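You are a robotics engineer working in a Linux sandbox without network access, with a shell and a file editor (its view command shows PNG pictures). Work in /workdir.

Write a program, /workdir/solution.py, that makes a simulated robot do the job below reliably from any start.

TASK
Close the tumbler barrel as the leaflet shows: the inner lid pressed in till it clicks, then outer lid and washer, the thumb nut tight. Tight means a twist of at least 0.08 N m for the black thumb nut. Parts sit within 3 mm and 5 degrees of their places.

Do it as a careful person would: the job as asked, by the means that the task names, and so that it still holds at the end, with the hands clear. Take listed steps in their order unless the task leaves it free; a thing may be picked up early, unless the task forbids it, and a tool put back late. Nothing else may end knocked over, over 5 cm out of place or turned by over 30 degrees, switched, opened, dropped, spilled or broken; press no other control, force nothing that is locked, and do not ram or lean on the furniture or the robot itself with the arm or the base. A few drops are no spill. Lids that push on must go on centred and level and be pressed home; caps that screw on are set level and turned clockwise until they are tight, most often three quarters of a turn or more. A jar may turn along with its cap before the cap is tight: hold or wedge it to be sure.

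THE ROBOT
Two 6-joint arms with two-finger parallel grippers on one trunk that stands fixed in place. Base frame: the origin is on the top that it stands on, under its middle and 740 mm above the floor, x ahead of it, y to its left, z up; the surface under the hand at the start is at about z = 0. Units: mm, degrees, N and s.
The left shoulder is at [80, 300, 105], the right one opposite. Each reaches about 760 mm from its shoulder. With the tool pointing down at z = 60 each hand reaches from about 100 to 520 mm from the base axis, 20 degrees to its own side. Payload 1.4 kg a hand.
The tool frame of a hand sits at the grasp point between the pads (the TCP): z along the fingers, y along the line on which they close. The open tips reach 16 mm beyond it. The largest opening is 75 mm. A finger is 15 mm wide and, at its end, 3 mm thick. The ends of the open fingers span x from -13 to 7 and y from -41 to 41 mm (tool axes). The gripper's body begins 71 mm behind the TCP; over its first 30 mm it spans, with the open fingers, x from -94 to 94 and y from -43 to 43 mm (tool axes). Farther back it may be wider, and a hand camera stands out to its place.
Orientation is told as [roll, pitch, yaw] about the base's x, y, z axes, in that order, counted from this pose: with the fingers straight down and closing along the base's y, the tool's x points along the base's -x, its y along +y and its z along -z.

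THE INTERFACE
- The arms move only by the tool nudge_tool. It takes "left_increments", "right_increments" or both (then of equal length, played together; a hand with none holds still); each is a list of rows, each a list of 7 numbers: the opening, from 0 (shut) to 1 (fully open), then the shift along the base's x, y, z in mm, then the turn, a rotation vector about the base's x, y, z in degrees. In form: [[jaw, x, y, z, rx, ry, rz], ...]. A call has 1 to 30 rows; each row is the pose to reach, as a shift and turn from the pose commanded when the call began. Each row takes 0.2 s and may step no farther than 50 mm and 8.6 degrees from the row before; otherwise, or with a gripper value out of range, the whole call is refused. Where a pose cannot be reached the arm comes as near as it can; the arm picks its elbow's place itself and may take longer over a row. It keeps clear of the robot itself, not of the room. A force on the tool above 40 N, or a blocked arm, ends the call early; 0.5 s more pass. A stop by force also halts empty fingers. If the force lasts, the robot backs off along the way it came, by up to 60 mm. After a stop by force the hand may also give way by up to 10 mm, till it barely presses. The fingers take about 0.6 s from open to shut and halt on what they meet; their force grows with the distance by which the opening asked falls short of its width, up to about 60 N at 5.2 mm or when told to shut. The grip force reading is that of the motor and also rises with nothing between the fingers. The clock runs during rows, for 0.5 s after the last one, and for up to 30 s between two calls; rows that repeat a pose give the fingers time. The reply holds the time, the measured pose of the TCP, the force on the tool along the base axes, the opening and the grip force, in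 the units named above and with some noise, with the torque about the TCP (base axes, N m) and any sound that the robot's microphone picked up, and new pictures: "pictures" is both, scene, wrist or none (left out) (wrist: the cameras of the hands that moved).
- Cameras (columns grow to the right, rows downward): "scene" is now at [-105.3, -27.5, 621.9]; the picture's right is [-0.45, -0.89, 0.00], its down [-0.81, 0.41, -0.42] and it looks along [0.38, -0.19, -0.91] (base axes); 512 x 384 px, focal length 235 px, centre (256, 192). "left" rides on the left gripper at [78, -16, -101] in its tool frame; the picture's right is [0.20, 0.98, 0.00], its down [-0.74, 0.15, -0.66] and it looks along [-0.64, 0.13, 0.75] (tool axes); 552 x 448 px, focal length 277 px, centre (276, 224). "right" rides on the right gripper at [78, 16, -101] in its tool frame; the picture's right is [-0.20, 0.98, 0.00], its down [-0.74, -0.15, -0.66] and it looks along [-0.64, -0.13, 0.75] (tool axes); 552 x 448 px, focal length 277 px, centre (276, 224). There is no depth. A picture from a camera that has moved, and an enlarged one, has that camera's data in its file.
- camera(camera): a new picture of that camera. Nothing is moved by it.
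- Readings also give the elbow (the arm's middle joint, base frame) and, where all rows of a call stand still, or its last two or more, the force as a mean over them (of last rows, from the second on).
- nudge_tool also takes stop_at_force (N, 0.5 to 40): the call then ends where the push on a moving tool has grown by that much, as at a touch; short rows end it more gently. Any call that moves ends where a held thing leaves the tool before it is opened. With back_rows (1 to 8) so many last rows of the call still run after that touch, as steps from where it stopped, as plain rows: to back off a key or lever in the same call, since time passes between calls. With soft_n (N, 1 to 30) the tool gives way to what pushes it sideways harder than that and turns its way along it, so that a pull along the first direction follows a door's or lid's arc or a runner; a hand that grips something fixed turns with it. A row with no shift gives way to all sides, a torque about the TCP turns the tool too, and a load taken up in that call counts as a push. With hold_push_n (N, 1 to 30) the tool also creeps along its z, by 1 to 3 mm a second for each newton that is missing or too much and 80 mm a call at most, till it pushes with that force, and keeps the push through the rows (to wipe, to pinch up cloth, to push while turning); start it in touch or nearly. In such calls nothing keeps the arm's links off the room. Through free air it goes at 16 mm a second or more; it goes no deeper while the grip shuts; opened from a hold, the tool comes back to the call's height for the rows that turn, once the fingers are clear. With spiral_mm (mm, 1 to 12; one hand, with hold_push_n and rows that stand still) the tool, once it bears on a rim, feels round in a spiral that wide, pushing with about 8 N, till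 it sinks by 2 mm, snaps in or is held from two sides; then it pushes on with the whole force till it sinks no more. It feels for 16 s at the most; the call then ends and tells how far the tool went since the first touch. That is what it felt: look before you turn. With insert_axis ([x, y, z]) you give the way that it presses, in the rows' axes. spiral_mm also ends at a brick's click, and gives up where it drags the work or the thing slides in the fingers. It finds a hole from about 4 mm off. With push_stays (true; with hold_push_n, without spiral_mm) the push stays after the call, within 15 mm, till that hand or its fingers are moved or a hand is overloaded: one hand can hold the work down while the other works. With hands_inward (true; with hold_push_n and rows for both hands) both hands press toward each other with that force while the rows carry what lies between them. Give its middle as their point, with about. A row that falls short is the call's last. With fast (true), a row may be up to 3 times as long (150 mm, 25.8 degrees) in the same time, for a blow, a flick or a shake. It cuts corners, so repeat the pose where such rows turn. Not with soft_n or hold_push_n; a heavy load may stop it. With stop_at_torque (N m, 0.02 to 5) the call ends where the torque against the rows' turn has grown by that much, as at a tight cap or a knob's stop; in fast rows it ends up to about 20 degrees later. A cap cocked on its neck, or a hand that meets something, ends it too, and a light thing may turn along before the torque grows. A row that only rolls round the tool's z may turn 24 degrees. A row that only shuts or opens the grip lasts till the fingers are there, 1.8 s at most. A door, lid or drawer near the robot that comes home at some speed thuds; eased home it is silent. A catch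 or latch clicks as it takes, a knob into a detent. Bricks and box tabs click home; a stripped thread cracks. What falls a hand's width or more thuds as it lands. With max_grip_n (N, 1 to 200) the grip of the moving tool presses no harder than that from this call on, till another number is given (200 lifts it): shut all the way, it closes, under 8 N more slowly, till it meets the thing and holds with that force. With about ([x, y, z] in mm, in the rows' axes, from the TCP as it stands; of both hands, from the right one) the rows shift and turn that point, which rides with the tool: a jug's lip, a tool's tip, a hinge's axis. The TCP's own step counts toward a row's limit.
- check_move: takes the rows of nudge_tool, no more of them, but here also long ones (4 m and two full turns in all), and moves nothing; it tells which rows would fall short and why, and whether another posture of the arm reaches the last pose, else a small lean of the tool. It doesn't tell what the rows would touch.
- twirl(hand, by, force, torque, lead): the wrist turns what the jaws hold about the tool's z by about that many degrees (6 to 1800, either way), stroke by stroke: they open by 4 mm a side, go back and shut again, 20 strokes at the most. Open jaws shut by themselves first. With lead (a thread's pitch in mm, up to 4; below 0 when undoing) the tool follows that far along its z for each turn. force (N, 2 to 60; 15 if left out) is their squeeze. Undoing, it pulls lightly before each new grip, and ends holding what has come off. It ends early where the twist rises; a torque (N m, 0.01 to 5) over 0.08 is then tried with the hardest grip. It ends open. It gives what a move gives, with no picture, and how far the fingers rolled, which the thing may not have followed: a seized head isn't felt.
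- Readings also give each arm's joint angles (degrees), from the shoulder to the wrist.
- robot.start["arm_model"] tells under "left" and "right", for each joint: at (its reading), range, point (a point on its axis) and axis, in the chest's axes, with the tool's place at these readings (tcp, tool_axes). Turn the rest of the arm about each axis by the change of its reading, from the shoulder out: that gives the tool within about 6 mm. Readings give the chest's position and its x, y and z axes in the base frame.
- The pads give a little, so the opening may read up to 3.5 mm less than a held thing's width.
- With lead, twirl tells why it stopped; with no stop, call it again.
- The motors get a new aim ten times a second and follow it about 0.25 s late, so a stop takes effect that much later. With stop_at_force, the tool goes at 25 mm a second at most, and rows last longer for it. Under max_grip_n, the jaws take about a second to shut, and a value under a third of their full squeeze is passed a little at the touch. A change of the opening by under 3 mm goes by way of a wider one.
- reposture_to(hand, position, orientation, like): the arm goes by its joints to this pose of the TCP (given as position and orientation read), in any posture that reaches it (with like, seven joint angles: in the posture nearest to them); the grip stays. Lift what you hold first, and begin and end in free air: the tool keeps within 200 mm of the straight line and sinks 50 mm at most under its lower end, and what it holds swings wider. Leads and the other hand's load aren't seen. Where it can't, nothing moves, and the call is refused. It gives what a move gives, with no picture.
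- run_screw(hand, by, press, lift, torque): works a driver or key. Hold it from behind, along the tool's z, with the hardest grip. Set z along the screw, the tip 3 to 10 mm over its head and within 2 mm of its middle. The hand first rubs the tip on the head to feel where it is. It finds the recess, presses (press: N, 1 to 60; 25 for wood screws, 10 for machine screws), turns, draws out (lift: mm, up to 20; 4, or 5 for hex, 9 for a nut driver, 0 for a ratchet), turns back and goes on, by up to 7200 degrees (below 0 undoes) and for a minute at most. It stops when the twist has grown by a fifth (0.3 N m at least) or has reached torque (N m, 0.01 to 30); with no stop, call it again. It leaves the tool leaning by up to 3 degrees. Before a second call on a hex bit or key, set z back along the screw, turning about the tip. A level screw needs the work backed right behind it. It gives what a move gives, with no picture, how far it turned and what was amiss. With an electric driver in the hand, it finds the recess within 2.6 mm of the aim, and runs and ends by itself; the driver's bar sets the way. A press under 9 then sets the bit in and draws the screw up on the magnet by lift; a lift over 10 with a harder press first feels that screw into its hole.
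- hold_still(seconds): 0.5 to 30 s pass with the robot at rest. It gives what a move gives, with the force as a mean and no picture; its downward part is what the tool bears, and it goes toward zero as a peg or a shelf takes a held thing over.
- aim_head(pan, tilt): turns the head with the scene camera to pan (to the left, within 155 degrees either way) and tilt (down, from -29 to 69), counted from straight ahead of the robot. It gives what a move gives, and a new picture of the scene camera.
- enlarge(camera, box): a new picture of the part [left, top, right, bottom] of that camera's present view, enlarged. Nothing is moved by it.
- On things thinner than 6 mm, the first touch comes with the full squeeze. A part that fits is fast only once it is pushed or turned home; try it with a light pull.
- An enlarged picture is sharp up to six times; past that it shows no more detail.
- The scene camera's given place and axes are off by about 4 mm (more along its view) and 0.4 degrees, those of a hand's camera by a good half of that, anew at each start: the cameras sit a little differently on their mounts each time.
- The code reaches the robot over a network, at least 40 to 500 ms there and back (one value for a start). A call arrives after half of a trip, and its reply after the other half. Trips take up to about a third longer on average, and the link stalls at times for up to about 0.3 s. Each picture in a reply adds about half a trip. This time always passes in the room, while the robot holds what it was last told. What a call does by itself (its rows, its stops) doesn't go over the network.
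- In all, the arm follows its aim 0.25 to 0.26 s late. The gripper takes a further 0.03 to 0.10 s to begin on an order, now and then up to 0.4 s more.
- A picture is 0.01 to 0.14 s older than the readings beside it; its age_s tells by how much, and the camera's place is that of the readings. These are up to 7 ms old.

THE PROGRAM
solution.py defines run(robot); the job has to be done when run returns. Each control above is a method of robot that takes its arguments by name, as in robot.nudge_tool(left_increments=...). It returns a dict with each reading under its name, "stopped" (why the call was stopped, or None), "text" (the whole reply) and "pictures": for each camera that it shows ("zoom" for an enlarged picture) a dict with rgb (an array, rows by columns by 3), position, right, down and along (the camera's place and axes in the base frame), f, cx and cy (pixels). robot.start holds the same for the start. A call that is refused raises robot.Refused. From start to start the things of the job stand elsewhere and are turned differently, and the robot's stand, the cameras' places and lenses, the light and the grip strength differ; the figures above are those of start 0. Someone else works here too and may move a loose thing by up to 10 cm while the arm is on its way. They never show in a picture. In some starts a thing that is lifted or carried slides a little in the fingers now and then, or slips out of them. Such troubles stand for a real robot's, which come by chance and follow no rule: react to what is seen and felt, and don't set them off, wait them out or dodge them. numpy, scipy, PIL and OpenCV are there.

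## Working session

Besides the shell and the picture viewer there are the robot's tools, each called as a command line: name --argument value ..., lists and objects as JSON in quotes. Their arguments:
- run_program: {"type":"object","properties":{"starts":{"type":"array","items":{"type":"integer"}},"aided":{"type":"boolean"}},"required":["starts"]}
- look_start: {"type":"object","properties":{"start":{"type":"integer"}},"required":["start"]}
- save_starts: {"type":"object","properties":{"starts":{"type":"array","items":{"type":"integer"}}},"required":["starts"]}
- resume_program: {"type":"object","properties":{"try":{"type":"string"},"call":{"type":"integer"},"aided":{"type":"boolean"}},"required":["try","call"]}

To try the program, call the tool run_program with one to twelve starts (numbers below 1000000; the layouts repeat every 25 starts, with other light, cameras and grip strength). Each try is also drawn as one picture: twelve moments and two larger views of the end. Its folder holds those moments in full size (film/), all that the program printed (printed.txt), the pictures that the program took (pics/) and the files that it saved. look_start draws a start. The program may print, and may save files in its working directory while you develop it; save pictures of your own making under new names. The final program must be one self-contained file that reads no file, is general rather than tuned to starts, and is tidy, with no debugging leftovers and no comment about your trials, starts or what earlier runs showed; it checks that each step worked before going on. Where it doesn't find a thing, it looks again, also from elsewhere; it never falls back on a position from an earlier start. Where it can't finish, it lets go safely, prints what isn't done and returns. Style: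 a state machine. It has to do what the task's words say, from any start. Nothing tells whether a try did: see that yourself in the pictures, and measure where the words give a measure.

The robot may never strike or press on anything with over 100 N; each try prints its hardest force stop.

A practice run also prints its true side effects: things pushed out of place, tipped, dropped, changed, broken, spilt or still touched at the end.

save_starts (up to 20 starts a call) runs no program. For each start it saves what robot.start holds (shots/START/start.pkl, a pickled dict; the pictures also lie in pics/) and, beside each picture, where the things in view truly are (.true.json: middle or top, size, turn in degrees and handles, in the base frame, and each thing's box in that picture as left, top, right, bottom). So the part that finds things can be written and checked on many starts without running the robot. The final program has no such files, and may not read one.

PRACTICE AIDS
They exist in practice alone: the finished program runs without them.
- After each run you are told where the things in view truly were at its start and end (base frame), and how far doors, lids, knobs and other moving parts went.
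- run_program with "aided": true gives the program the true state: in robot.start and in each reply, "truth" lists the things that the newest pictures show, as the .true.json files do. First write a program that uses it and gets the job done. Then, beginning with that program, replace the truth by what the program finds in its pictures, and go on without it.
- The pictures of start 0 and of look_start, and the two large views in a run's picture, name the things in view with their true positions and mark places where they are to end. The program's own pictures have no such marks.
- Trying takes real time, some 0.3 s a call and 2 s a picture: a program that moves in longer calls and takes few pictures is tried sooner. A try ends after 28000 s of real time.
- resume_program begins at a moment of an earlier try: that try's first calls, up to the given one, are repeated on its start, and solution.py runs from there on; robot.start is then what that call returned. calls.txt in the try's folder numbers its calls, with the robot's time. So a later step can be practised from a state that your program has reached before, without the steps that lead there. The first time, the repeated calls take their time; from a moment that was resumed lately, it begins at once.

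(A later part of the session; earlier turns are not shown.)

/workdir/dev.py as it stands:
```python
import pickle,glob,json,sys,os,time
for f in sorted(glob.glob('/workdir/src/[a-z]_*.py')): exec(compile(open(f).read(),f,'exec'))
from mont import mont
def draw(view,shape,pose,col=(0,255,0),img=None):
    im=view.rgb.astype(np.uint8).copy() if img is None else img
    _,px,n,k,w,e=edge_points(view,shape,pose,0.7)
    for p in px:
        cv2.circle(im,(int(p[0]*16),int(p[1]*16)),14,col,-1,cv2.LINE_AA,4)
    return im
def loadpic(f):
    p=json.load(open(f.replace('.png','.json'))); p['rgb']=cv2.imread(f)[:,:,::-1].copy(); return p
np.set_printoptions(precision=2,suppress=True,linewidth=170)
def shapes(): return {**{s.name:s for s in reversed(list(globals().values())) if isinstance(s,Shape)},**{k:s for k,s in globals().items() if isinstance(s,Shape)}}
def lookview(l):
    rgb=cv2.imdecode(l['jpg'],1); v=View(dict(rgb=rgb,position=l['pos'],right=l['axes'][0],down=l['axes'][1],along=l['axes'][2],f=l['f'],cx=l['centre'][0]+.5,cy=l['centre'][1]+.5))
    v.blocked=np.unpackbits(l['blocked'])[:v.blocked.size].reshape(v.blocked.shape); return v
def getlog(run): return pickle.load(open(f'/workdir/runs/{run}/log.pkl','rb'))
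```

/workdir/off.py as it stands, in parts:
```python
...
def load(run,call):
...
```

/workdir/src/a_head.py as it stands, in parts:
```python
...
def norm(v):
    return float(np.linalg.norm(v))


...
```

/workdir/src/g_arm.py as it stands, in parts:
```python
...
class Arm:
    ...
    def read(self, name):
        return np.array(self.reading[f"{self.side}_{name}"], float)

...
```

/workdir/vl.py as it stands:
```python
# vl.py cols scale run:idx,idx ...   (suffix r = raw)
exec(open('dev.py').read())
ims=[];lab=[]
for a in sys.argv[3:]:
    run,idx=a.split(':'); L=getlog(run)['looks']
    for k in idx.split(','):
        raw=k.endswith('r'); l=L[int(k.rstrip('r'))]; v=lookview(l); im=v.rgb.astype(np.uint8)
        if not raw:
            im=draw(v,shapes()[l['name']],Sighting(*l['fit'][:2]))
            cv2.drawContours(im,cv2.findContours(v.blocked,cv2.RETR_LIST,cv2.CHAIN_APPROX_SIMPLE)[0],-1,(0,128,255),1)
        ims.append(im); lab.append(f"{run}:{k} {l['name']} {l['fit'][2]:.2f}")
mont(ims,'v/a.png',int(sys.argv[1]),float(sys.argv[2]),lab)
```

```bash
cd /workdir && cat t28.py; python3 - <<'E'
import pickle,re,numpy as np
L=pickle.load(open('runs/031_start105/log.pkl','rb'))['calls']
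txt=open('runs/031_start105/log.txt').read()
for m in list(re.finditer(r'\[(\d+)\] sunk, left (\S+) tcp (\[.*?\])',txt))[:19]:
    c=L[int(m[1])-1][2]; t={o['name']:o for o in c['truth']}
    b=t.get('tumbler barrel'); i=t.get('inner lid')
    print(m[1],m[2],m[3],b and (b['centre'],b['tilt']),i and (i['centre'],i['tilt'],i['foot_top_z']), np.array(i['centre'][:2])-b['centre'][:2])
E
sed -n 12,24p runs/031_start105/log.txt | cut -c1-200
```

```text
import pickle,sys,re,numpy as np
run,part=sys.argv[1:3]
name={'INNER':'inner lid','OUTER':'outer lid','WASHER':'brass washer','NUT':'black thumb nut'}[part]
L=pickle.load(open(f'runs/{run}/log.pkl','rb')); on=False; n=0
for l in open(f'runs/{run}/log.txt'):
    if '== carry '+part in l: on=True
    if on and re.search('== (screw|let_go|press|recover)',l): break
    if on:
        c=int(l[1:l.index(']')]); tr={t['name']:t for k in L['calls'][:c] for t in k[2].get('truth') or []}
        t=tr.get(name); b=tr.get('tumbler barrel')
        if 'sunk' in l or 'rubbed' in l:
            n+=1
            if n>4: continue
        if n>4 and 'lowered' not in l: continue
        print(l.strip()[:150],'| true',t and (np.array(t['centre'])-[*b['centre'][:2],0]).tolist(),t and t['tilt'])
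44 10.3 [108.43 -69.8  101.9 ] ([111.0, -68.0, 40.0], 0) ([111.0, -67.0, 100.0], 0, [78.0, 122.0]) [0. 1.]
57 10.4 [107.03 -71.29 101.97] ([111.0, -68.0, 40.0], 0) ([110.0, -69.0, 101.0], 0, [79.0, 123.0]) [-1. -1.]
74 11.5 [110.62 -69.45 103.05] ([111.0, -68.0, 40.0], 0) ([114.0, -66.0, 102.0], 0, [79.0, 124.0]) [3. 2.]
92 10.4 [106.12 -69.17 101.97] ([111.0, -68.0, 40.0], 0) ([110.0, -67.0, 101.0], 0, [78.0, 123.0]) [-1.  1.]
110 11.6 [108.34 -72.5  103.17] ([111.0, -68.0, 40.0], 0) ([112.0, -70.0, 102.0], 1, [79.0, 124.0]) [ 1. -2.]
123 11.6 [109.42 -68.14 103.14] ([111.0, -68.0, 40.0], 0) ([113.0, -65.0, 102.0], 0, [79.0, 124.0]) [2. 3.]
138 10.7 [106.43 -71.17 102.25] ([111.0, -68.0, 40.0], 0) ([110.0, -68.0, 101.0], 0, [79.0, 123.0]) [-1.  0.]
150 11.5 [111.45 -71.63 103.1 ] ([111.0, -68.0, 40.0], 0) ([114.0, -69.0, 102.0], 0, [80.0, 124.0]) [ 3. -1.]
163 11.9 [106.81 -67.07 103.49] ([111.0, -68.0, 40.0], 0) ([110.0, -64.0, 102.0], 0, [80.0, 125.0]) [-1.  4.]
183 11.5 [107.65 -73.29 103.04] ([111.0, -68.0, 40.0], 0) ([111.0, -71.0, 102.0], 0, [80.0, 124.0]) [ 0. -3.]
200 11.5 [110.62 -68.14 103.05] ([111.0, -68.0, 40.0], 0) ([115.0, -66.0, 102.0], 0, [80.0, 124.0]) [4. 2.]
220 11.3 [104.12 -71.16 102.83] ([111.0, -68.0, 40.0], 0) ([108.0, -68.0, 102.0], 0, [80.0, 124.0]) [-3.  0.]
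235 11.4 [111.76 -73.52 102.96] ([111.0, -68.0, 40.0], 0) ([115.0, -71.0, 102.0], 0, [80.0, 124.0]) [ 4. -3.]
255 12.0 [107.5  -65.57 103.53] ([111.0, -68.0, 40.0], 0) ([112.0, -63.0, 102.0], 0, [80.0, 124.0]) [1. 5.]
268 11.3 [105.45 -74.57 102.89] ([111.0, -68.0, 40.0], 0) ([109.0, -72.0, 102.0], 0, [80.0, 124.0]) [-2. -4.]
288 11.3 [113.03 -68.15 102.85] ([111.0, -68.0, 40.0], 0) ([116.0, -65.0, 102.0], 0, [80.0, 124.0]) [5. 3.]
305 11.9 [104.2  -67.36 103.51] ([111.0, -68.0, 40.0], 0) ([108.0, -65.0, 102.0], 0, [80.0, 124.0]) [-3.  3.]
325 11.4 [110.17 -75.41 102.93] ([111.0, -68.0, 40.0], 0) ([114.0, -73.0, 102.0], 0, [80.0, 124.0]) [ 3. -5.]
420 0.3 [106.85 -70.1   92.35] ([111.0, -68.0, 40.0], 0) ([111.0, -68.0, 91.0], 1, [69.0, 114.0]) [0. 0.]
[21]  look 4 INNER foot [ 1.45 -0.09 77.19] off [ 1.46  0.47 -0.89] tilt 0.4 sup 0.88 seen 1.00 at [ 223.47 -153.78    5.62]
[23]  look 5 INNER foot [ 0.83 -1.98 36.67] off [ 0.05 -0.71 -0.14] tilt 0.1 sup 0.85 seen 0.87 at [ 224.09 -153.94    5.86]
[26] lowered, left 0.0 tcp [ 221.54 -151.78   28.67] roll -1 F [-0.4  0.5  1.8] M [ 0.   -0.01 -0.04] w 37.7
[30]  look 6 INNER foot [ 0.14 -0.17 23.17] off [ 0.16 -0.85  0.14] tilt 0.2 sup 0.84 seen 0.80 at [ 225.34 -153.12   39.89]
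[30] == carry INNER right t=69
[32]  look 7 INNER foot [ 0.15 -0.18 23.18] off [ 0.02 -0.01  0.  ] tilt 0.1 sup 0.80 seen 0.80 at [110.13 -73.08 129.98]
[33]  look 8 BARREL foot [ 24.71  10.68 149.99] off [ 0.87  0.75 -0.63] tilt 0.1 sup 0.87 seen 0.65 at [107.58 -71.13   0.39]
[35]  look 9 INNER foot [ 0.15 -0.14 23.17] off [-0.    0.04 -0.01] tilt 0.0 sup 0.81 seen 0.80 at [108.02 -68.07  99.45]
[35] == insert INNER right t=78
[36]  look 10 BARREL foot [  3.49  -0.36 122.42] off [ 0.46  0.29 -0.02] tilt 0.1 sup 0.81 seen 0.54 at [107.73 -70.83   0.18]
[43] lowered, left 6.7 tcp [108.02 -69.41 102.31] roll 2 F [ 0.1  0.2 -0.1] M [ 0.09 -0.04  0.02] w 16.9
[44] sunk, left 10.3 tcp [108.43 -69.8  101.9 ] roll 2 F [-1.6 -1.5  6.2] M [ 0.15 -0.21 -0.01] w 16.9
[45]  look 11 INNER foot [ 0.14 -0.15 23.17] off [-0.01 -0.01 -0.  ] tilt 0.1 sup 0.65 seen 0.80 at [108.55 -69.79  78.73]
```

```bash
cd /workdir && sed -n '/DROP/,$p' runs/031_start103/log.txt | cut -c1-170 | head -40; python3 - <<'E'
import pickle,numpy as np
L=pickle.load(open('runs/031_start103/log.pkl','rb'))['calls']
last={}
for i,c in enumerate(L):
    for o in c[2].get('truth') or []:
        if o['name'] in('tumbler barrel','inner lid','tumbler barrel leaflet'):
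            p=np.array(o['centre'])
            if i>35 and (o['name'] not in last or np.linalg.norm(p-last[o['name']])>4): print(i+1,c[0],o['name'],p,o['tilt'],c[2].get('right_position'),c[2].get('left_position'))
            if o['name'] not in last or np.linalg.norm(p-last[o['name']])>4: last[o['name']]=p
E
grep -n "==\|STOP" runs/031_start103/log.txt | sed -n 5,50p | cut -c1-80 | tr '\n' ';'; awk '/== insert NUT/{p=1} p' runs/031_start117/log.txt | grep -B4 -A3 STOP | head -12 | cut -c1-170
```

```text
[36] DROP tcp [193.83 -90.77 148.99] roll -11 F [-0.5 -1.8 -3.8] M [ 0.03 -0.04  0.01] w 16.8
[37] HEARD thud
[38] TROUBLE the right arm was stopped on its way: the held thing left the tool
[38] == recover INNER right t=99
[48] == search_barrel INNER right t=113
[51]  look 6 BARREL foot [  1.01 -16.14 138.12] off [-1.44 -5.88 -2.99] tilt 0.5 sup 0.87 seen 1.00 at [127.08 -40.55   3.16]
[52]  look 7 WITH_INNER foot [  1.04 -16.15 138.01] off [-1.41 -5.88 -3.1 ] tilt 0.5 sup 0.61 seen 1.00 at [127.11 -40.54   3.26]
[53]  look 8 INNER foot [  2.85 -14.9   63.8 ] off [ 5.65  0.61 -6.25] tilt 3.7 sup 0.18 seen 1.00 at [132.93 -42.03  77.26]
[54]  look 9 INNER foot [ 4.57 -6.37 70.5 ] off [ 8.01  9.2  12.44] tilt 36.9 sup 0.16 seen 0.81 at [134.49 -50.49  70.43]
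[55]  look 10 INNER foot [ 13.83 -10.17  53.49] off [17.38  5.4  -2.57] tilt 12.4 sup 0.29 seen 1.00 at [144.56 -46.54  86.94]
[55] == survey INNER right t=120
[63]  look 11 INNER foot [195.55 -93.79  -5.46] off [ 2.04 -0.43 -4.16] tilt 0.7 sup 0.70 seen 1.00 at [195.55 -93.79  -5.46]
[63] {'barrel': [127.0, -42.0, 3.0], 'outer lid': [299.0, -302.0, 8.0], 'thumb nut': [433.0, -410.0, 0.0], 'washer': [229.0, -253.0, 17.0], 'inner lid': [193.0, -93.0, 0.
[63] == choose INNER right t=138
[63] tilt 0 aside None err [ 0.36  0.95  0.68  4.   -1.06  2.79 -1.74  4.92 -0.93 -4.06]
[63] == pick INNER right t=138
[66]  look 12 INNER foot [ 4.28  2.39 79.81] off [ 2.16  2.74 -0.95] tilt 0.5 sup 0.61 seen 1.00 at [191.73 -89.85   0.97]
[68]  look 13 INNER foot [-1.78  0.62 38.35] off [-1.5  -0.63  2.1 ] tilt 2.4 sup 0.30 seen 0.87 at [193.14 -92.19  -1.52]
[68] TROUBLE the inner lid is not where it was
[68] == recover INNER right t=156
[68] == survey INNER right t=156
[76]  look 14 INNER foot [ 492.92 -529.77   14.97] off [ 6.67 -0.63 -0.72] tilt 12.0 sup 0.25 seen 1.00 at [ 492.92 -529.77   14.97]
[77]  look 15 INNER foot [ 512.81 -596.93    5.63] off [  8.31 -11.25   1.14] tilt 14.6 sup 0.13 seen 0.88 at [ 512.81 -596.93    5.63]
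[78]  look 16 INNER foot [ 639.35 -509.59    4.99] off [-1.63 -0.01  0.35] tilt 6.6 sup 0.14 seen 1.00 at [ 639.35 -509.59    4.99]
[84]  look 17 INNER foot [ 494.75 -523.16   13.01] off [ 6.62 -5.61  0.83] tilt 13.0 sup 0.26 seen 0.82 at [ 494.75 -523.16   13.01]
[85]  look 18 INNER foot [ 487.63 -579.21   -4.78] off [ 12.32 -17.24  -8.7 ] tilt 40.6 sup 0.15 seen 1.00 at [ 487.63 -579.21   -4.78]
[86]  look 19 INNER foot [ 629.28 -483.26    4.84] off [-2.3  -0.51  0.7 ] tilt 10.2 sup 0.10 seen 0.71 at [ 629.28 -483.26    4.84]
[92]  look 20 INNER foot [ 320.32 -291.79    0.98] off [ 12.77 -10.6   -4.72] tilt 33.9 sup 0.20 seen 1.00 at [ 320.32 -291.79    0.98]
[93]  look 21 INNER foot [ 507.36 -548.8     4.6 ] off [ 2.17 -3.22 -2.18] tilt 1.3 sup 0.22 seen 1.00 at [ 507.36 -548.8     4.6 ]
[94]  look 22 INNER foot [ 519.14 -603.83    1.82] off [ 12.12 -18.41  -0.96] tilt 25.7 sup 0.13 seen 0.98 at [ 519.14 -603.83    1.82]
[94] {'barrel': [127.0, -42.0, 3.0], 'outer lid': [299.0, -302.0, 8.0], 'thumb nut': [433.0, -410.0, 0.0], 'washer': [229.0, -253.0, 17.0]} [ 301.8  -264.7   122.95]
[94] == sweep INNER right t=163
[97]  look 23 INNER foot [-350.9   209.82   66.37] off [ 89.73 -50.65 -28.9 ] tilt 1.1 sup 0.36 seen 1.00 at [ 451.21 -408.16   41.22]
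[98]  look 24 INNER foot [-462.16  322.9    82.67] off [ 29.41 -13.03  -7.66] tilt 2.3 sup 0.16 seen 0.75 at [ 599.81 -356.06   16.01]
[99]  look 25 INNER foot [-58.31   7.16 106.58] off [ 12.22  -3.84 -17.14] tilt 4.3 sup 0.11 seen 0.79 at [  97.1  -458.98   23.23]
[102]  look 26 INNER foot [-4.57 -0.37 90.68] off [  4.26   2.05 -22.76] tilt 6.0 sup 0.18 seen 1.00 at [  45.81 -102.11   40.14]
[103]  look 27 INNER foot [-4.54 -1.57 92.59] off [  6.11   3.45 -27.89] tilt 5.8 sup 0.16 seen 1.00 at [  45.43 -100.58   38.52]
[104]  look 28 INNER foot [-14.62   8.64 112.77] off [  2.62  -0.85 -12.25] tilt 3.0 sup 0.16 seen 1.00 at [  26.57 -104.71   23.03]
[107]  look 29 INNER foot [ 1.1   0.21 82.35] off [  3.67  -2.56 -22.49] tilt 8.8 sup 0.18 seen 1.00 at [56.89 75.17 45.5 ]
[108]  look 30 INNER foot [ -3.49 -12.4   99.14] off [  7.75   9.92 -22.8 ] tilt 7.7 sup 0.16 seen 1.00 at [53.7  90.73 31.01]
37 nudge_tool inner lid [190. -92.  22.] 0 [177.1, -74.1, 155.0] [266.1, 334.4, 304.0]
70 nudge_tool inner lid [ 272. -330.  277.] 29 [264.4, -333.0, 302.3] [266.0, 334.3, 304.3]
95 nudge_tool inner lid [  46. -434.  117.] 3 [29.5, -460.2, 137.4] [265.9, 334.3, 304.4]
100 nudge_tool inner lid [  73. -121.  102.] 20 [58.8, -103.7, 132.1] [265.9, 334.4, 304.4]
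105 nudge_tool inner lid [77. 63. 99.] 11 [57.9, 81.8, 135.3] [265.8, 334.4, 304.4]
110 nudge_tool inner lid [ 217. -426.  108.] 13 [218.2, -437.2, 131.0] [265.8, 334.4, 304.4]
115 nudge_tool inner lid [ 220. -324.  105.] 3 [219.7, -329.4, 132.0] [265.8, 334.4, 304.4]
120 nudge_tool inner lid [ 234. -141.  101.] 10 [227.5, -131.5, 131.1] [265.8, 334.4, 304.4]
125 nudge_tool inner lid [187. -19. 132.] 9 [168.7, -2.2, 166.1] [265.8, 334.4, 304.4]
130 nudge_tool inner lid [198. 153. 126.] 13 [177.8, 167.3, 165.2] [265.8, 334.4, 304.4]
130 nudge_tool tumbler barrel leaflet [391.  17. 133.] 0 [177.8, 167.3, 165.2] [265.8, 334.4, 304.4]
135 nudge_tool inner lid [ 412. -423.  109.] 7 [414.0, -430.2, 135.6] [265.8, 334.3, 304.4]
135 nudge_tool tumbler barrel leaflet [399.  20. 133.] 0 [414.0, -430.2, 135.6] [265.8, 334.3, 304.4]
139 nudge_tool inner lid [ 417. -293.  113.] 7 [420.7, -295.9, 138.2] [265.7, 334.5, 304.4]
145 nudge_tool inner lid [ 272. -333.  271.] 25 [262.6, -331.4, 304.5] [265.7, 334.4, 304.4]
222 nudge_tool inner lid [  57. -455.  103.] 12 [46.8, -480.9, 133.5] [269.1, 330.5, 304.3]
227 nudge_tool inner lid [  79. -130.   96.] 12 [63.7, -110.8, 128.5] [269.0, 330.6, 304.1]
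232 nudge_tool tumbler barrel [165.  13.  40.] 0 [65.6, 56.7, 126.2] [268.9, 330.6, 304.0]
232 nudge_tool inner lid [87. 34. 91.] 13 [65.6, 56.7, 126.2] [268.9, 330.6, 304.0]
236 nudge_tool inner lid [ 71. 181. 155.] 24 [44.7, 190.3, 199.5] [268.8, 330.6, 303.9]
241 nudge_tool inner lid [ 304. -452.  108.] 17 [304.1, -461.9, 135.8] [268.7, 330.6, 303.8]
241 nudge_tool tumbler barrel leaflet [404.  22. 133.] 0 [304.1, -461.9, 135.8] [268.7, 330.6, 303.8]
242 nudge_tool inner lid [ 259. -480.  101.] 17 [258.2, -494.1, 128.5] [268.7, 330.6, 303.8]
247 nudge_tool inner lid [ 224. -315.  106.] 17 [227.0, -313.6, 130.8] [268.7, 330.7, 303.8]
252 nudge_tool inner lid [ 258. -150.   96.] 3 [255.0, -140.2, 127.3] [268.6, 330.7, 303.8]
257 nudge_tool inner lid [173.  -5. 125.] 5 [153.7, 13.0, 165.0] [268.6, 330.6, 304.0]
262 nudge_tool inner lid [184. 170.  98.] 12 [163.8, 186.6, 143.0] [268.6, 330.6, 304.0]
267 nudge_tool inner lid [ 404. -404.  102.] 23 [411.6, -404.0, 128.8] [268.6, 330.6, 304.0]
272 nudge_tool inner lid [ 402. -269.  103.] 18 [406.4, -260.5, 132.9] [268.5, 330.6, 304.0]
278 nudge_tool inner lid [ 272. -335.  265.] 23 [261.6, -330.6, 304.5] [268.5, 330.6, 304.0]
303 nudge_tool inner lid [  53. -436.   99.] 20 [48.7, -462.4, 133.9] [268.3, 330.7, 303.9]
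308 nudge_tool inner lid [ 89. -99.  88.] 4 [70.9, -77.9, 126.8] [268.3, 330.8, 303.9]
312 nudge_tool inner lid [72. 57. 94.] 7 [51.3, 79.3, 137.5] [268.3, 330.8, 303.9]
317 nudge_tool tumbler barrel [189.  11.  40.] 0 [238.1, -434.1, 133.7] [268.2, 331.0, 303.9]
317 nudge_tool inner lid [ 255. -421.  112.] 86 [238.1, -434.1, 133.7] [268.2, 331.0, 303.9]
322 nudge_tool inner lid [ 209. -307.  111.] 104 [198.8, -334.8, 129.3] [268.2, 330.8, 303.9]
327 nudge_tool inner lid [ 211. -141.  106.] 107 [204.7, -149.0, 126.4] [268.2, 331.3, 303.7]
332 nudge_tool inner lid [166.  22. 137.] 100 [133.2, 30.7, 164.9] [268.2, 331.3, 303.8]
337 nudge_tool inner lid [214. 172. 148.] 111 [186.1, 171.6, 177.2] [268.2, 331.4, 303.8]
342 nudge_tool inner lid [ 435. -432.  112.] 62 [420.3, -439.9, 136.2] [268.2, 331.3, 303.9]
347 nudge_tool inner lid [ 433. -311.  108.] 56 [420.5, -314.8, 132.5] [268.2, 331.4, 303.9]
353 nudge_tool inner lid [ 283. -320.  277.] 75 [264.1, -332.0, 306.5] [268.2, 331.4, 303.9]
429 nudge_tool inner lid [  52. -448.  103.] 54 [27.1, -463.7, 133.6] [263.7, 333.1, 305.0]
434 nudge_tool inner lid [  79. -104.   96.] 63 [70.5, -96.4, 126.6] [263.6, 333.2, 304.8]
439 nudge_tool inner lid [ 64.  68. 106.] 70 [61.9, 82.7, 139.0] [263.5, 333.2, 304.8]
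444 nudge_tool inner lid [ 62. 173. 137.] 47 [50.3, 188.5, 182.7] [263.4, 333.2, 304.7]
449 nudge_tool inner lid [ 317. -419.  108.] 49 [311.4, -443.2, 134.0] [263.3, 333.6, 304.7]
450 nudge_tool inner lid [ 234. -463.  101.] 52 [220.3, -493.0, 127.3] [263.3, 333.5, 304.7]
455 nudge_tool inner lid [ 239. -301.  103.] 62 [235.3, -327.9, 128.1] [263.4, 333.9, 304.8]
459 nudge_tool inner lid [ 250. -138.   96.] 49 [254.1, -139.4, 130.7] [263.4, 333.9, 304.8]
464 nudge_tool inner lid [193.   1. 136.] 44 [165.3, 12.3, 174.1] [263.3, 333.9, 304.8]
468 nudge_tool inner lid [204. 156. 113.] 42 [175.4, 164.4, 155.9] [263.3, 334.0, 304.8]
473 nudge_tool inner lid [ 411. -445.  101.] 16 [406.3, -450.6, 134.2] [263.2, 333.9, 304.8]
478 nudge_tool inner lid [ 414. -290.  101.] 25 [411.3, -297.5, 134.6] [263.2, 334.1, 304.8]
484 nudge_tool inner lid [ 284. -325.  266.] 44 [265.8, -330.6, 305.2] [263.1, 334.0, 304.8]
509 nudge_tool inner lid [  40. -450.   97.] 21 [16.3, -473.8, 137.7] [263.0, 334.1, 304.8]
514 nudge_tool inner lid [  81. -108.   84.] 33 [73.1, -88.2, 123.7] [262.9, 334.1, 304.8]
519 nudge_tool inner lid [75. 66. 88.] 32 [65.4, 83.3, 130.6] [262.9, 334.2, 304.8]
524 nudge_tool inner lid [ 26. 183. 131.] 12 [0.1, 195.4, 191.5] [262.9, 334.1, 304.8]
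529 nudge_tool inner lid [ 47. 153.  16.] 132 [57.3, 188.2, 188.9] [262.9, 334.1, 304.8]
16:[35] == carry INNER right t=91;20:[38] == recover INNER right t=99;21:[48] == search_barrel INNER right t=113;27:[55] == survey INNER right t=120;30:[63] == choose INNER right t=138;32:[63] == pick INNER right t=138;36:[68] == recover INNER right t=156;37:[68] == survey INNER right t=156;48:[94] == sweep INNER right t=163;91:[169] == recover INNER left t=382;92:[169] == survey INNER left t=382;103:[195] == sweep INNER left t=396;151:[276] == recover INNER right t=626;152:[276] == survey INNER right t=626;163:[302] == sweep INNER right t=637;208:[377] == recover INNER left t=854;209:[377] == survey INNER left t=854;220:[403] == sweep INNER left t=866;264:[482] == recover INNER right t=1101;265:[482] == survey INNER right t=1101;276:[508] == sweep INNER right t=1112;289:[529] STOP stopped in row 4 (right hand): the held thing left the tool; the ;291:[529] == recover INNER right t=1210;292:[529] == survey INNER right t=1210;303:[555] == sweep INNER right t=1217;343:[625] == recover INNER left t=1428;344:[625] == survey INNER left t=1428;355:[651] == sweep INNER left t=1441;399:[730] == recover INNER right t=1679;400:[730] == survey INNER right t=1679;411:[758] == sweep INNER right t=1694;458:[840] == give_up INNER left t=1934;459:[840] == finish INNER left t=1934;[443] wheel -116>61 at 61 tcp [182.19 222.22 116.36] roll 74 F [ 0.5 -0.6  0.3] M [-0.02 -0.06 -0.05] w 39.2
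[444]  look 68 NUT foot [ 2.11  4.1  22.29] off [0.76 0.81 1.36] tilt 0.1 sup 0.70 seen 0.93 at [177.77 222.42  94.04]
[454] wheel 61>-119 at -118 tcp [165.22 209.28 108.72] roll -75 F [-2.8 -3.2 10.3] M [-0.12 -0.23 -0.11] w 13.0
[454] ([171.0, 226.0, 102.0], -138.0, 0, [95.0, 109.0]) ([171.0, 226.0, 40.0], 150.0) -179.0 -122.0
[455] STOP stopped in row 3 (left hand): the held thing left the tool; the commanded pose is now the measured one
[455] TROUBLE the left arm was stopped: stopped in row 3 (left hand): the held thing left the tool; the commanded pose is now the measured one
[455] == recover NUT left t=673
[457] == search_barrel NUT left t=675
--
[469] lowered, left 0.2 tcp [170.44 224.76 115.1 ] roll 9 F [ 1.3 -0.6  0.1] M [0.   0.05 0.  ] w 47.9
[470] == screw NUT left t=698
[473] wheel -18>63 at 62 tcp [172.01 224.36 114.52] roll 75 F [ 0.5 -0.2  0.5] M [ 0.04 -0.01 -0.06] w 41.8
```

```bash
cd /workdir && awk '/== screw NUT/{p=1} p' runs/031_start117/log.txt | cut -c1-150 | sed -n 30,70p; python3 vg.py 2 1 031_start103:12r 031_start103:13r 2>&1 | tail -3; cat vg.py | head -30
```

```text
[387] wheel -117>63 at 62 tcp [180.05 223.4  118.2 ] roll 75 F [ 1.4 -1.5  0.4] M [ 0.01 -0.04 -0.04] w 40.3
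[388]  look 63 NUT foot [ 1.34  1.25 21.93] off [0.71 0.3  1.6 ] tilt 0.2 sup 0.81 seen 1.00 at [178.3  222.81  96.27]
[397] wheel 63>-117 at -117 tcp [179.16 222.71 115.19] roll -75 F [-2.7  0.8  6.8] M [-0.15 -0.05 -0.03] w 26.3
[397] ([178.0, 223.0, 104.0], -82.0, 0, [97.0, 111.0]) ([178.0, 223.0, 40.0], 179.0) -141.0 -91.0
[400] wheel -117>66 at 66 tcp [181.34 221.82 116.3 ] roll 79 F [-2.7 -2.6 -2.9] M [ 0.03 -0.13  0.07] w 39.2
[401]  look 64 NUT foot [ 0.56  3.64 20.06] off [0.37 0.87 1.2 ] tilt 0.1 sup 0.80 seen 0.93 at [177.89 222.78  96.22]
[406] wheel 66>-114 at -114 tcp [177.68 223.16 115.34] roll -71 F [ 4.9 -2.6 10.1] M [-0.23  0.04  0.08] w 26.3
[406] ([178.0, 223.0, 104.0], 100.0, 0, [97.0, 111.0]) ([178.0, 223.0, 40.0], 179.0) -141.0 -91.0
[409] wheel -114>63 at 63 tcp [178.58 224.26 116.48] roll 75 F [ 1.  -0.5  1.3] M [ 0.01 -0.07 -0.03] w 39.2
[410]  look 65 NUT foot [ 1.7  -0.43 21.18] off [0.65 0.51 1.85] tilt 0.2 sup 0.77 seen 1.00 at [178.07 222.61  95.29]
[417] wheel 63>-117 at -117 tcp [179.26 222.51 114.19] roll -75 F [ 2.6 -3.  11.7] M [-0.03 -0.11  0.  ] w 26.3
[417] ([178.0, 223.0, 103.0], -81.0, 0, [96.0, 110.0]) ([178.0, 223.0, 40.0], 179.0) -141.0 -91.0
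[420] wheel -117>60 at 60 tcp [180.35 221.57 116.66] roll 74 F [-1.9 -0.8 -1.3] M [ 0.   -0.08 -0.05] w 39.2
[421]  look 66 NUT foot [-0.04  2.81 21.78] off [0.22 0.57 1.46] tilt 0.2 sup 0.73 seen 1.00 at [178.04 222.96  94.87]
[425] wheel 60>-120 at -119 tcp [178.61 223.29 112.34] roll -77 F [ 0.1 -0.6  8.3] M [-0.22 -0.07  0.1 ] w 26.3
[425] ([178.0, 223.0, 103.0], 97.0, 0, [96.0, 110.0]) ([178.0, 223.0, 40.0], 179.0) -141.0 -91.0
[428] wheel -119>64 at 64 tcp [180.59 223.82 114.29] roll 76 F [ 0.8 -0.3  0.5] M [-0.02 -0.06 -0.02] w 39.2
[429]  look 67 NUT foot [ 2.01  1.53 19.64] off [0.55 0.36 0.78] tilt 0.1 sup 0.73 seen 1.00 at [178.36 222.7   94.65]
[440] wheel 64>-116 at -116 tcp [178.76 222.35 113.51] roll -74 F [ 1.5 -1.   9.5] M [-0.1   0.05  0.06] w 26.3
[440] ([178.0, 223.0, 102.0], -80.0, 0, [95.0, 109.0]) ([178.0, 223.0, 40.0], 179.0) -141.0 -92.0
[443] wheel -116>61 at 61 tcp [182.19 222.22 116.36] roll 74 F [ 0.5 -0.6  0.3] M [-0.02 -0.06 -0.05] w 39.2
[444]  look 68 NUT foot [ 2.11  4.1  22.29] off [0.76 0.81 1.36] tilt 0.1 sup 0.70 seen 0.93 at [177.77 222.42  94.04]
[454] wheel 61>-119 at -118 tcp [165.22 209.28 108.72] roll -75 F [-2.8 -3.2 10.3] M [-0.12 -0.23 -0.11] w 13.0
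[454] ([171.0, 226.0, 102.0], -138.0, 0, [95.0, 109.0]) ([171.0, 226.0, 40.0], 150.0) -179.0 -122.0
[455] STOP stopped in row 3 (left hand): the held thing left the tool; the commanded pose is now the measured one
[455] TROUBLE the left arm was stopped: stopped in row 3 (left hand): the held thing left the tool; the commanded pose is now the measured one
[455] == recover NUT left t=673
[457] == search_barrel NUT left t=675
[460]  look 69 WITH_OUTER foot [ 28.47  44.46 136.87] off [ 8.56  5.56 -1.97] tilt 0.3 sup 0.65 seen 0.98 at [168.33 225.95  -1.97]
[461]  look 70 CLOSED foot [ 28.46  44.45 136.85] off [ 8.55  5.55 -1.99] tilt 0.3 sup 0.65 seen 0.98 at [168.34 225.95  -1.95]
[462]  look 71 NUT foot [ 7.29 21.74 45.79] off [ 0.68 -0.5  -0.4 ] tilt 2.2 sup 0.73 seen 1.00 at [168.89 225.36  94.26]
[462] SITS thumb nut False [ 0.13 -0.73  1.21] tilt 2.2 sup 0.73
[462] == choose NUT left t=682
[462] tilt 8 aside None err [ 0.02  0.25 -0.26 -6.68 -0.33  0.1  -0.79  0.04  0.01 -3.45]
[462] == pick NUT left t=682
[465]  look 72 NUT foot [ 7.32  1.16 59.75] off [0.26 0.19 1.44] tilt 2.1 sup 0.72 seen 1.00 at [169.59 225.4   93.66]
[467]  look 73 NUT foot [ 3.08 -1.04 37.16] off [ 0.25 -0.24  0.9 ] tilt 0.9 sup 0.73 seen 1.00 at [170.14 225.34  93.93]
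[469] lowered, left 0.2 tcp [170.44 224.76 115.1 ] roll 9 F [ 1.3 -0.6  0.1] M [0.   0.05 0.  ] w 47.9
[470] == screw NUT left t=698
[473] wheel -18>63 at 62 tcp [172.01 224.36 114.52] roll 75 F [ 0.5 -0.2  0.5] M [ 0.04 -0.01 -0.06] w 41.8
[474]  look 74 NUT foot [-0.05  2.49 20.19] off [0.95 0.32 0.41] tilt 0.2 sup 0.72 seen 1.00 at [170.03 225.38  94.3 ]
# like vl.py with gamma boost
exec(open('dev.py').read())
ims=[];lab=[]
for a in sys.argv[3:]:
    run,idx=a.split(':'); L=getlog(run)['looks']
    for k in idx.split(','):
        l=L[int(k.rstrip('rn'))]; v=lookview(l); im=(255*(v.rgb/255)**0.45).astype(np.uint8); sh=shapes()[l['name']]; p=Sighting(*l['fit'][:2]); s=l['fit'][2]
        if k.endswith('n'): p=locate(v,sh,Sighting(*l['guess']),*l['args']); s=p.support
        if not k.endswith('r'): im=draw(v,sh,p,img=np.ascontiguousarray(im))
        ims.append(im); lab.append(f"{run}:{k} {l['name']} {s:.2f}")
mont(ims,'v/a.png',int(sys.argv[1]),float(sys.argv[2]),lab)
```

View /workdir/v/a.png

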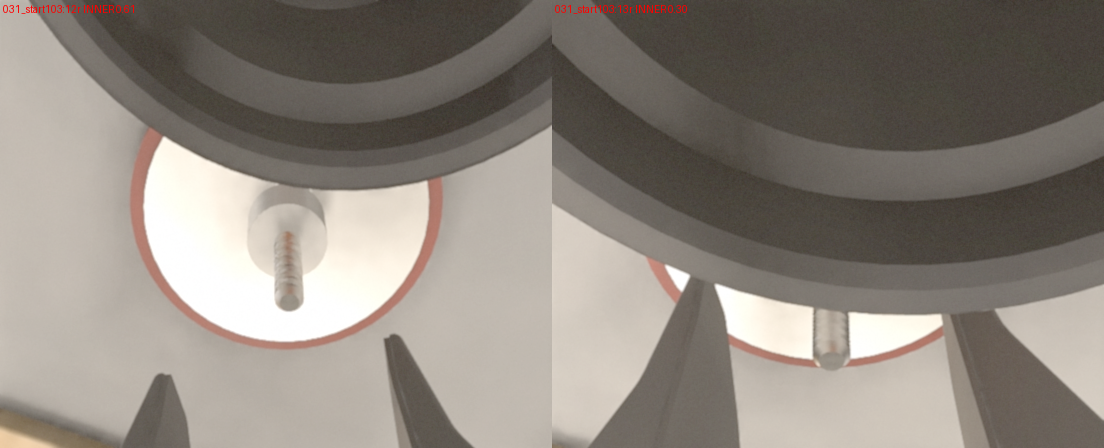

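```bash
cd /workdir && python3 - <<'E'
import pickle,numpy as np,re,glob
L=pickle.load(open('runs/031_start117/log.pkl','rb'))['calls']
for i in range(450,455):
    n,k,r=L[i]; print(i+1,{a:b for a,b in k.items() if 'incre' not in a},len(k.get('left_increments',[])),r['left_position'],r['left_ft_torque'],r['left_grip_width'],r['t'])
# barrel yaw change over the screw phase in all recent runs
for f in sorted(glob.glob('runs/0[23]*/log.txt')):
    y=[float(m[1]) for m in re.finditer(r'40\.0\], (-?[\d.]+)\) ',open(f).read())]
    if len(y)>5: print(f[5:17],len(y),np.round((np.diff(y)[-4:]+180)%360-180))
E
```

```text
451 {} 2 [180.1, 228.9, 116.4] [0.02, 0.02, -0.03] 39.2 659.9
452 {'max_grip_n': 20.0} 1 [179.7, 229.2, 116.6] [-0.01, 0.0, -0.03] 26.3 661.9
453 {} 5 [180.0, 230.0, 115.4] [0.03, -0.19, 0.12] 26.3 663.6
454 {'stop_at_torque': 0.14} 24 [173.6, 229.1, 111.6] [-0.12, -0.23, -0.11] 13.0 671.8
455 {} 6 [170.7, 224.7, 111.4] [-0.03, 0.02, -0.07] 0.0 673.0
024_start70/ 14 [ 0. -1.  2.  0.]
024_start73/ 13 [-1.  0.  1.  0.]
024_start94/ 15 [0. 3. 0. 1.]
024_start95/ 14 [  0.  -1. -17.   0.]
024_start96/ 14 [ 0.  0. -2.  0.]
024_start97/ 14 [ 0.  0. -4.  1.]
025_start63/ 27 [  0. -11.   0.   0.]
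028_start63/ 14 [0. 0. 0. 0.]
029_start63/ 14 [0. 0. 2. 0.]
030_start101 13 [0. 0. 0. 0.]
030_start104 14 [0. 0. 2. 0.]
030_start113 13 [0. 0. 1. 0.]
030_start116 14 [0. 0. 1. 0.]
030_start119 15 [0. 2. 0. 0.]
030_start120 13 [0. 0. 0. 0.]
030_start121 15 [0. 3. 0. 1.]
030_start122 14 [0. 0. 1. 1.]
030_start72/ 14 [-1.  0.  2.  0.]
031_start100 14 [0. 0. 3. 1.]
031_start105 280 [ 0.  0.  0. -1.]
031_start110 13 [0. 0. 2. 0.]
031_start117 15 [  0. -29.   1.   1.]
031_start118 13 [0. 0. 2. 1.]
```

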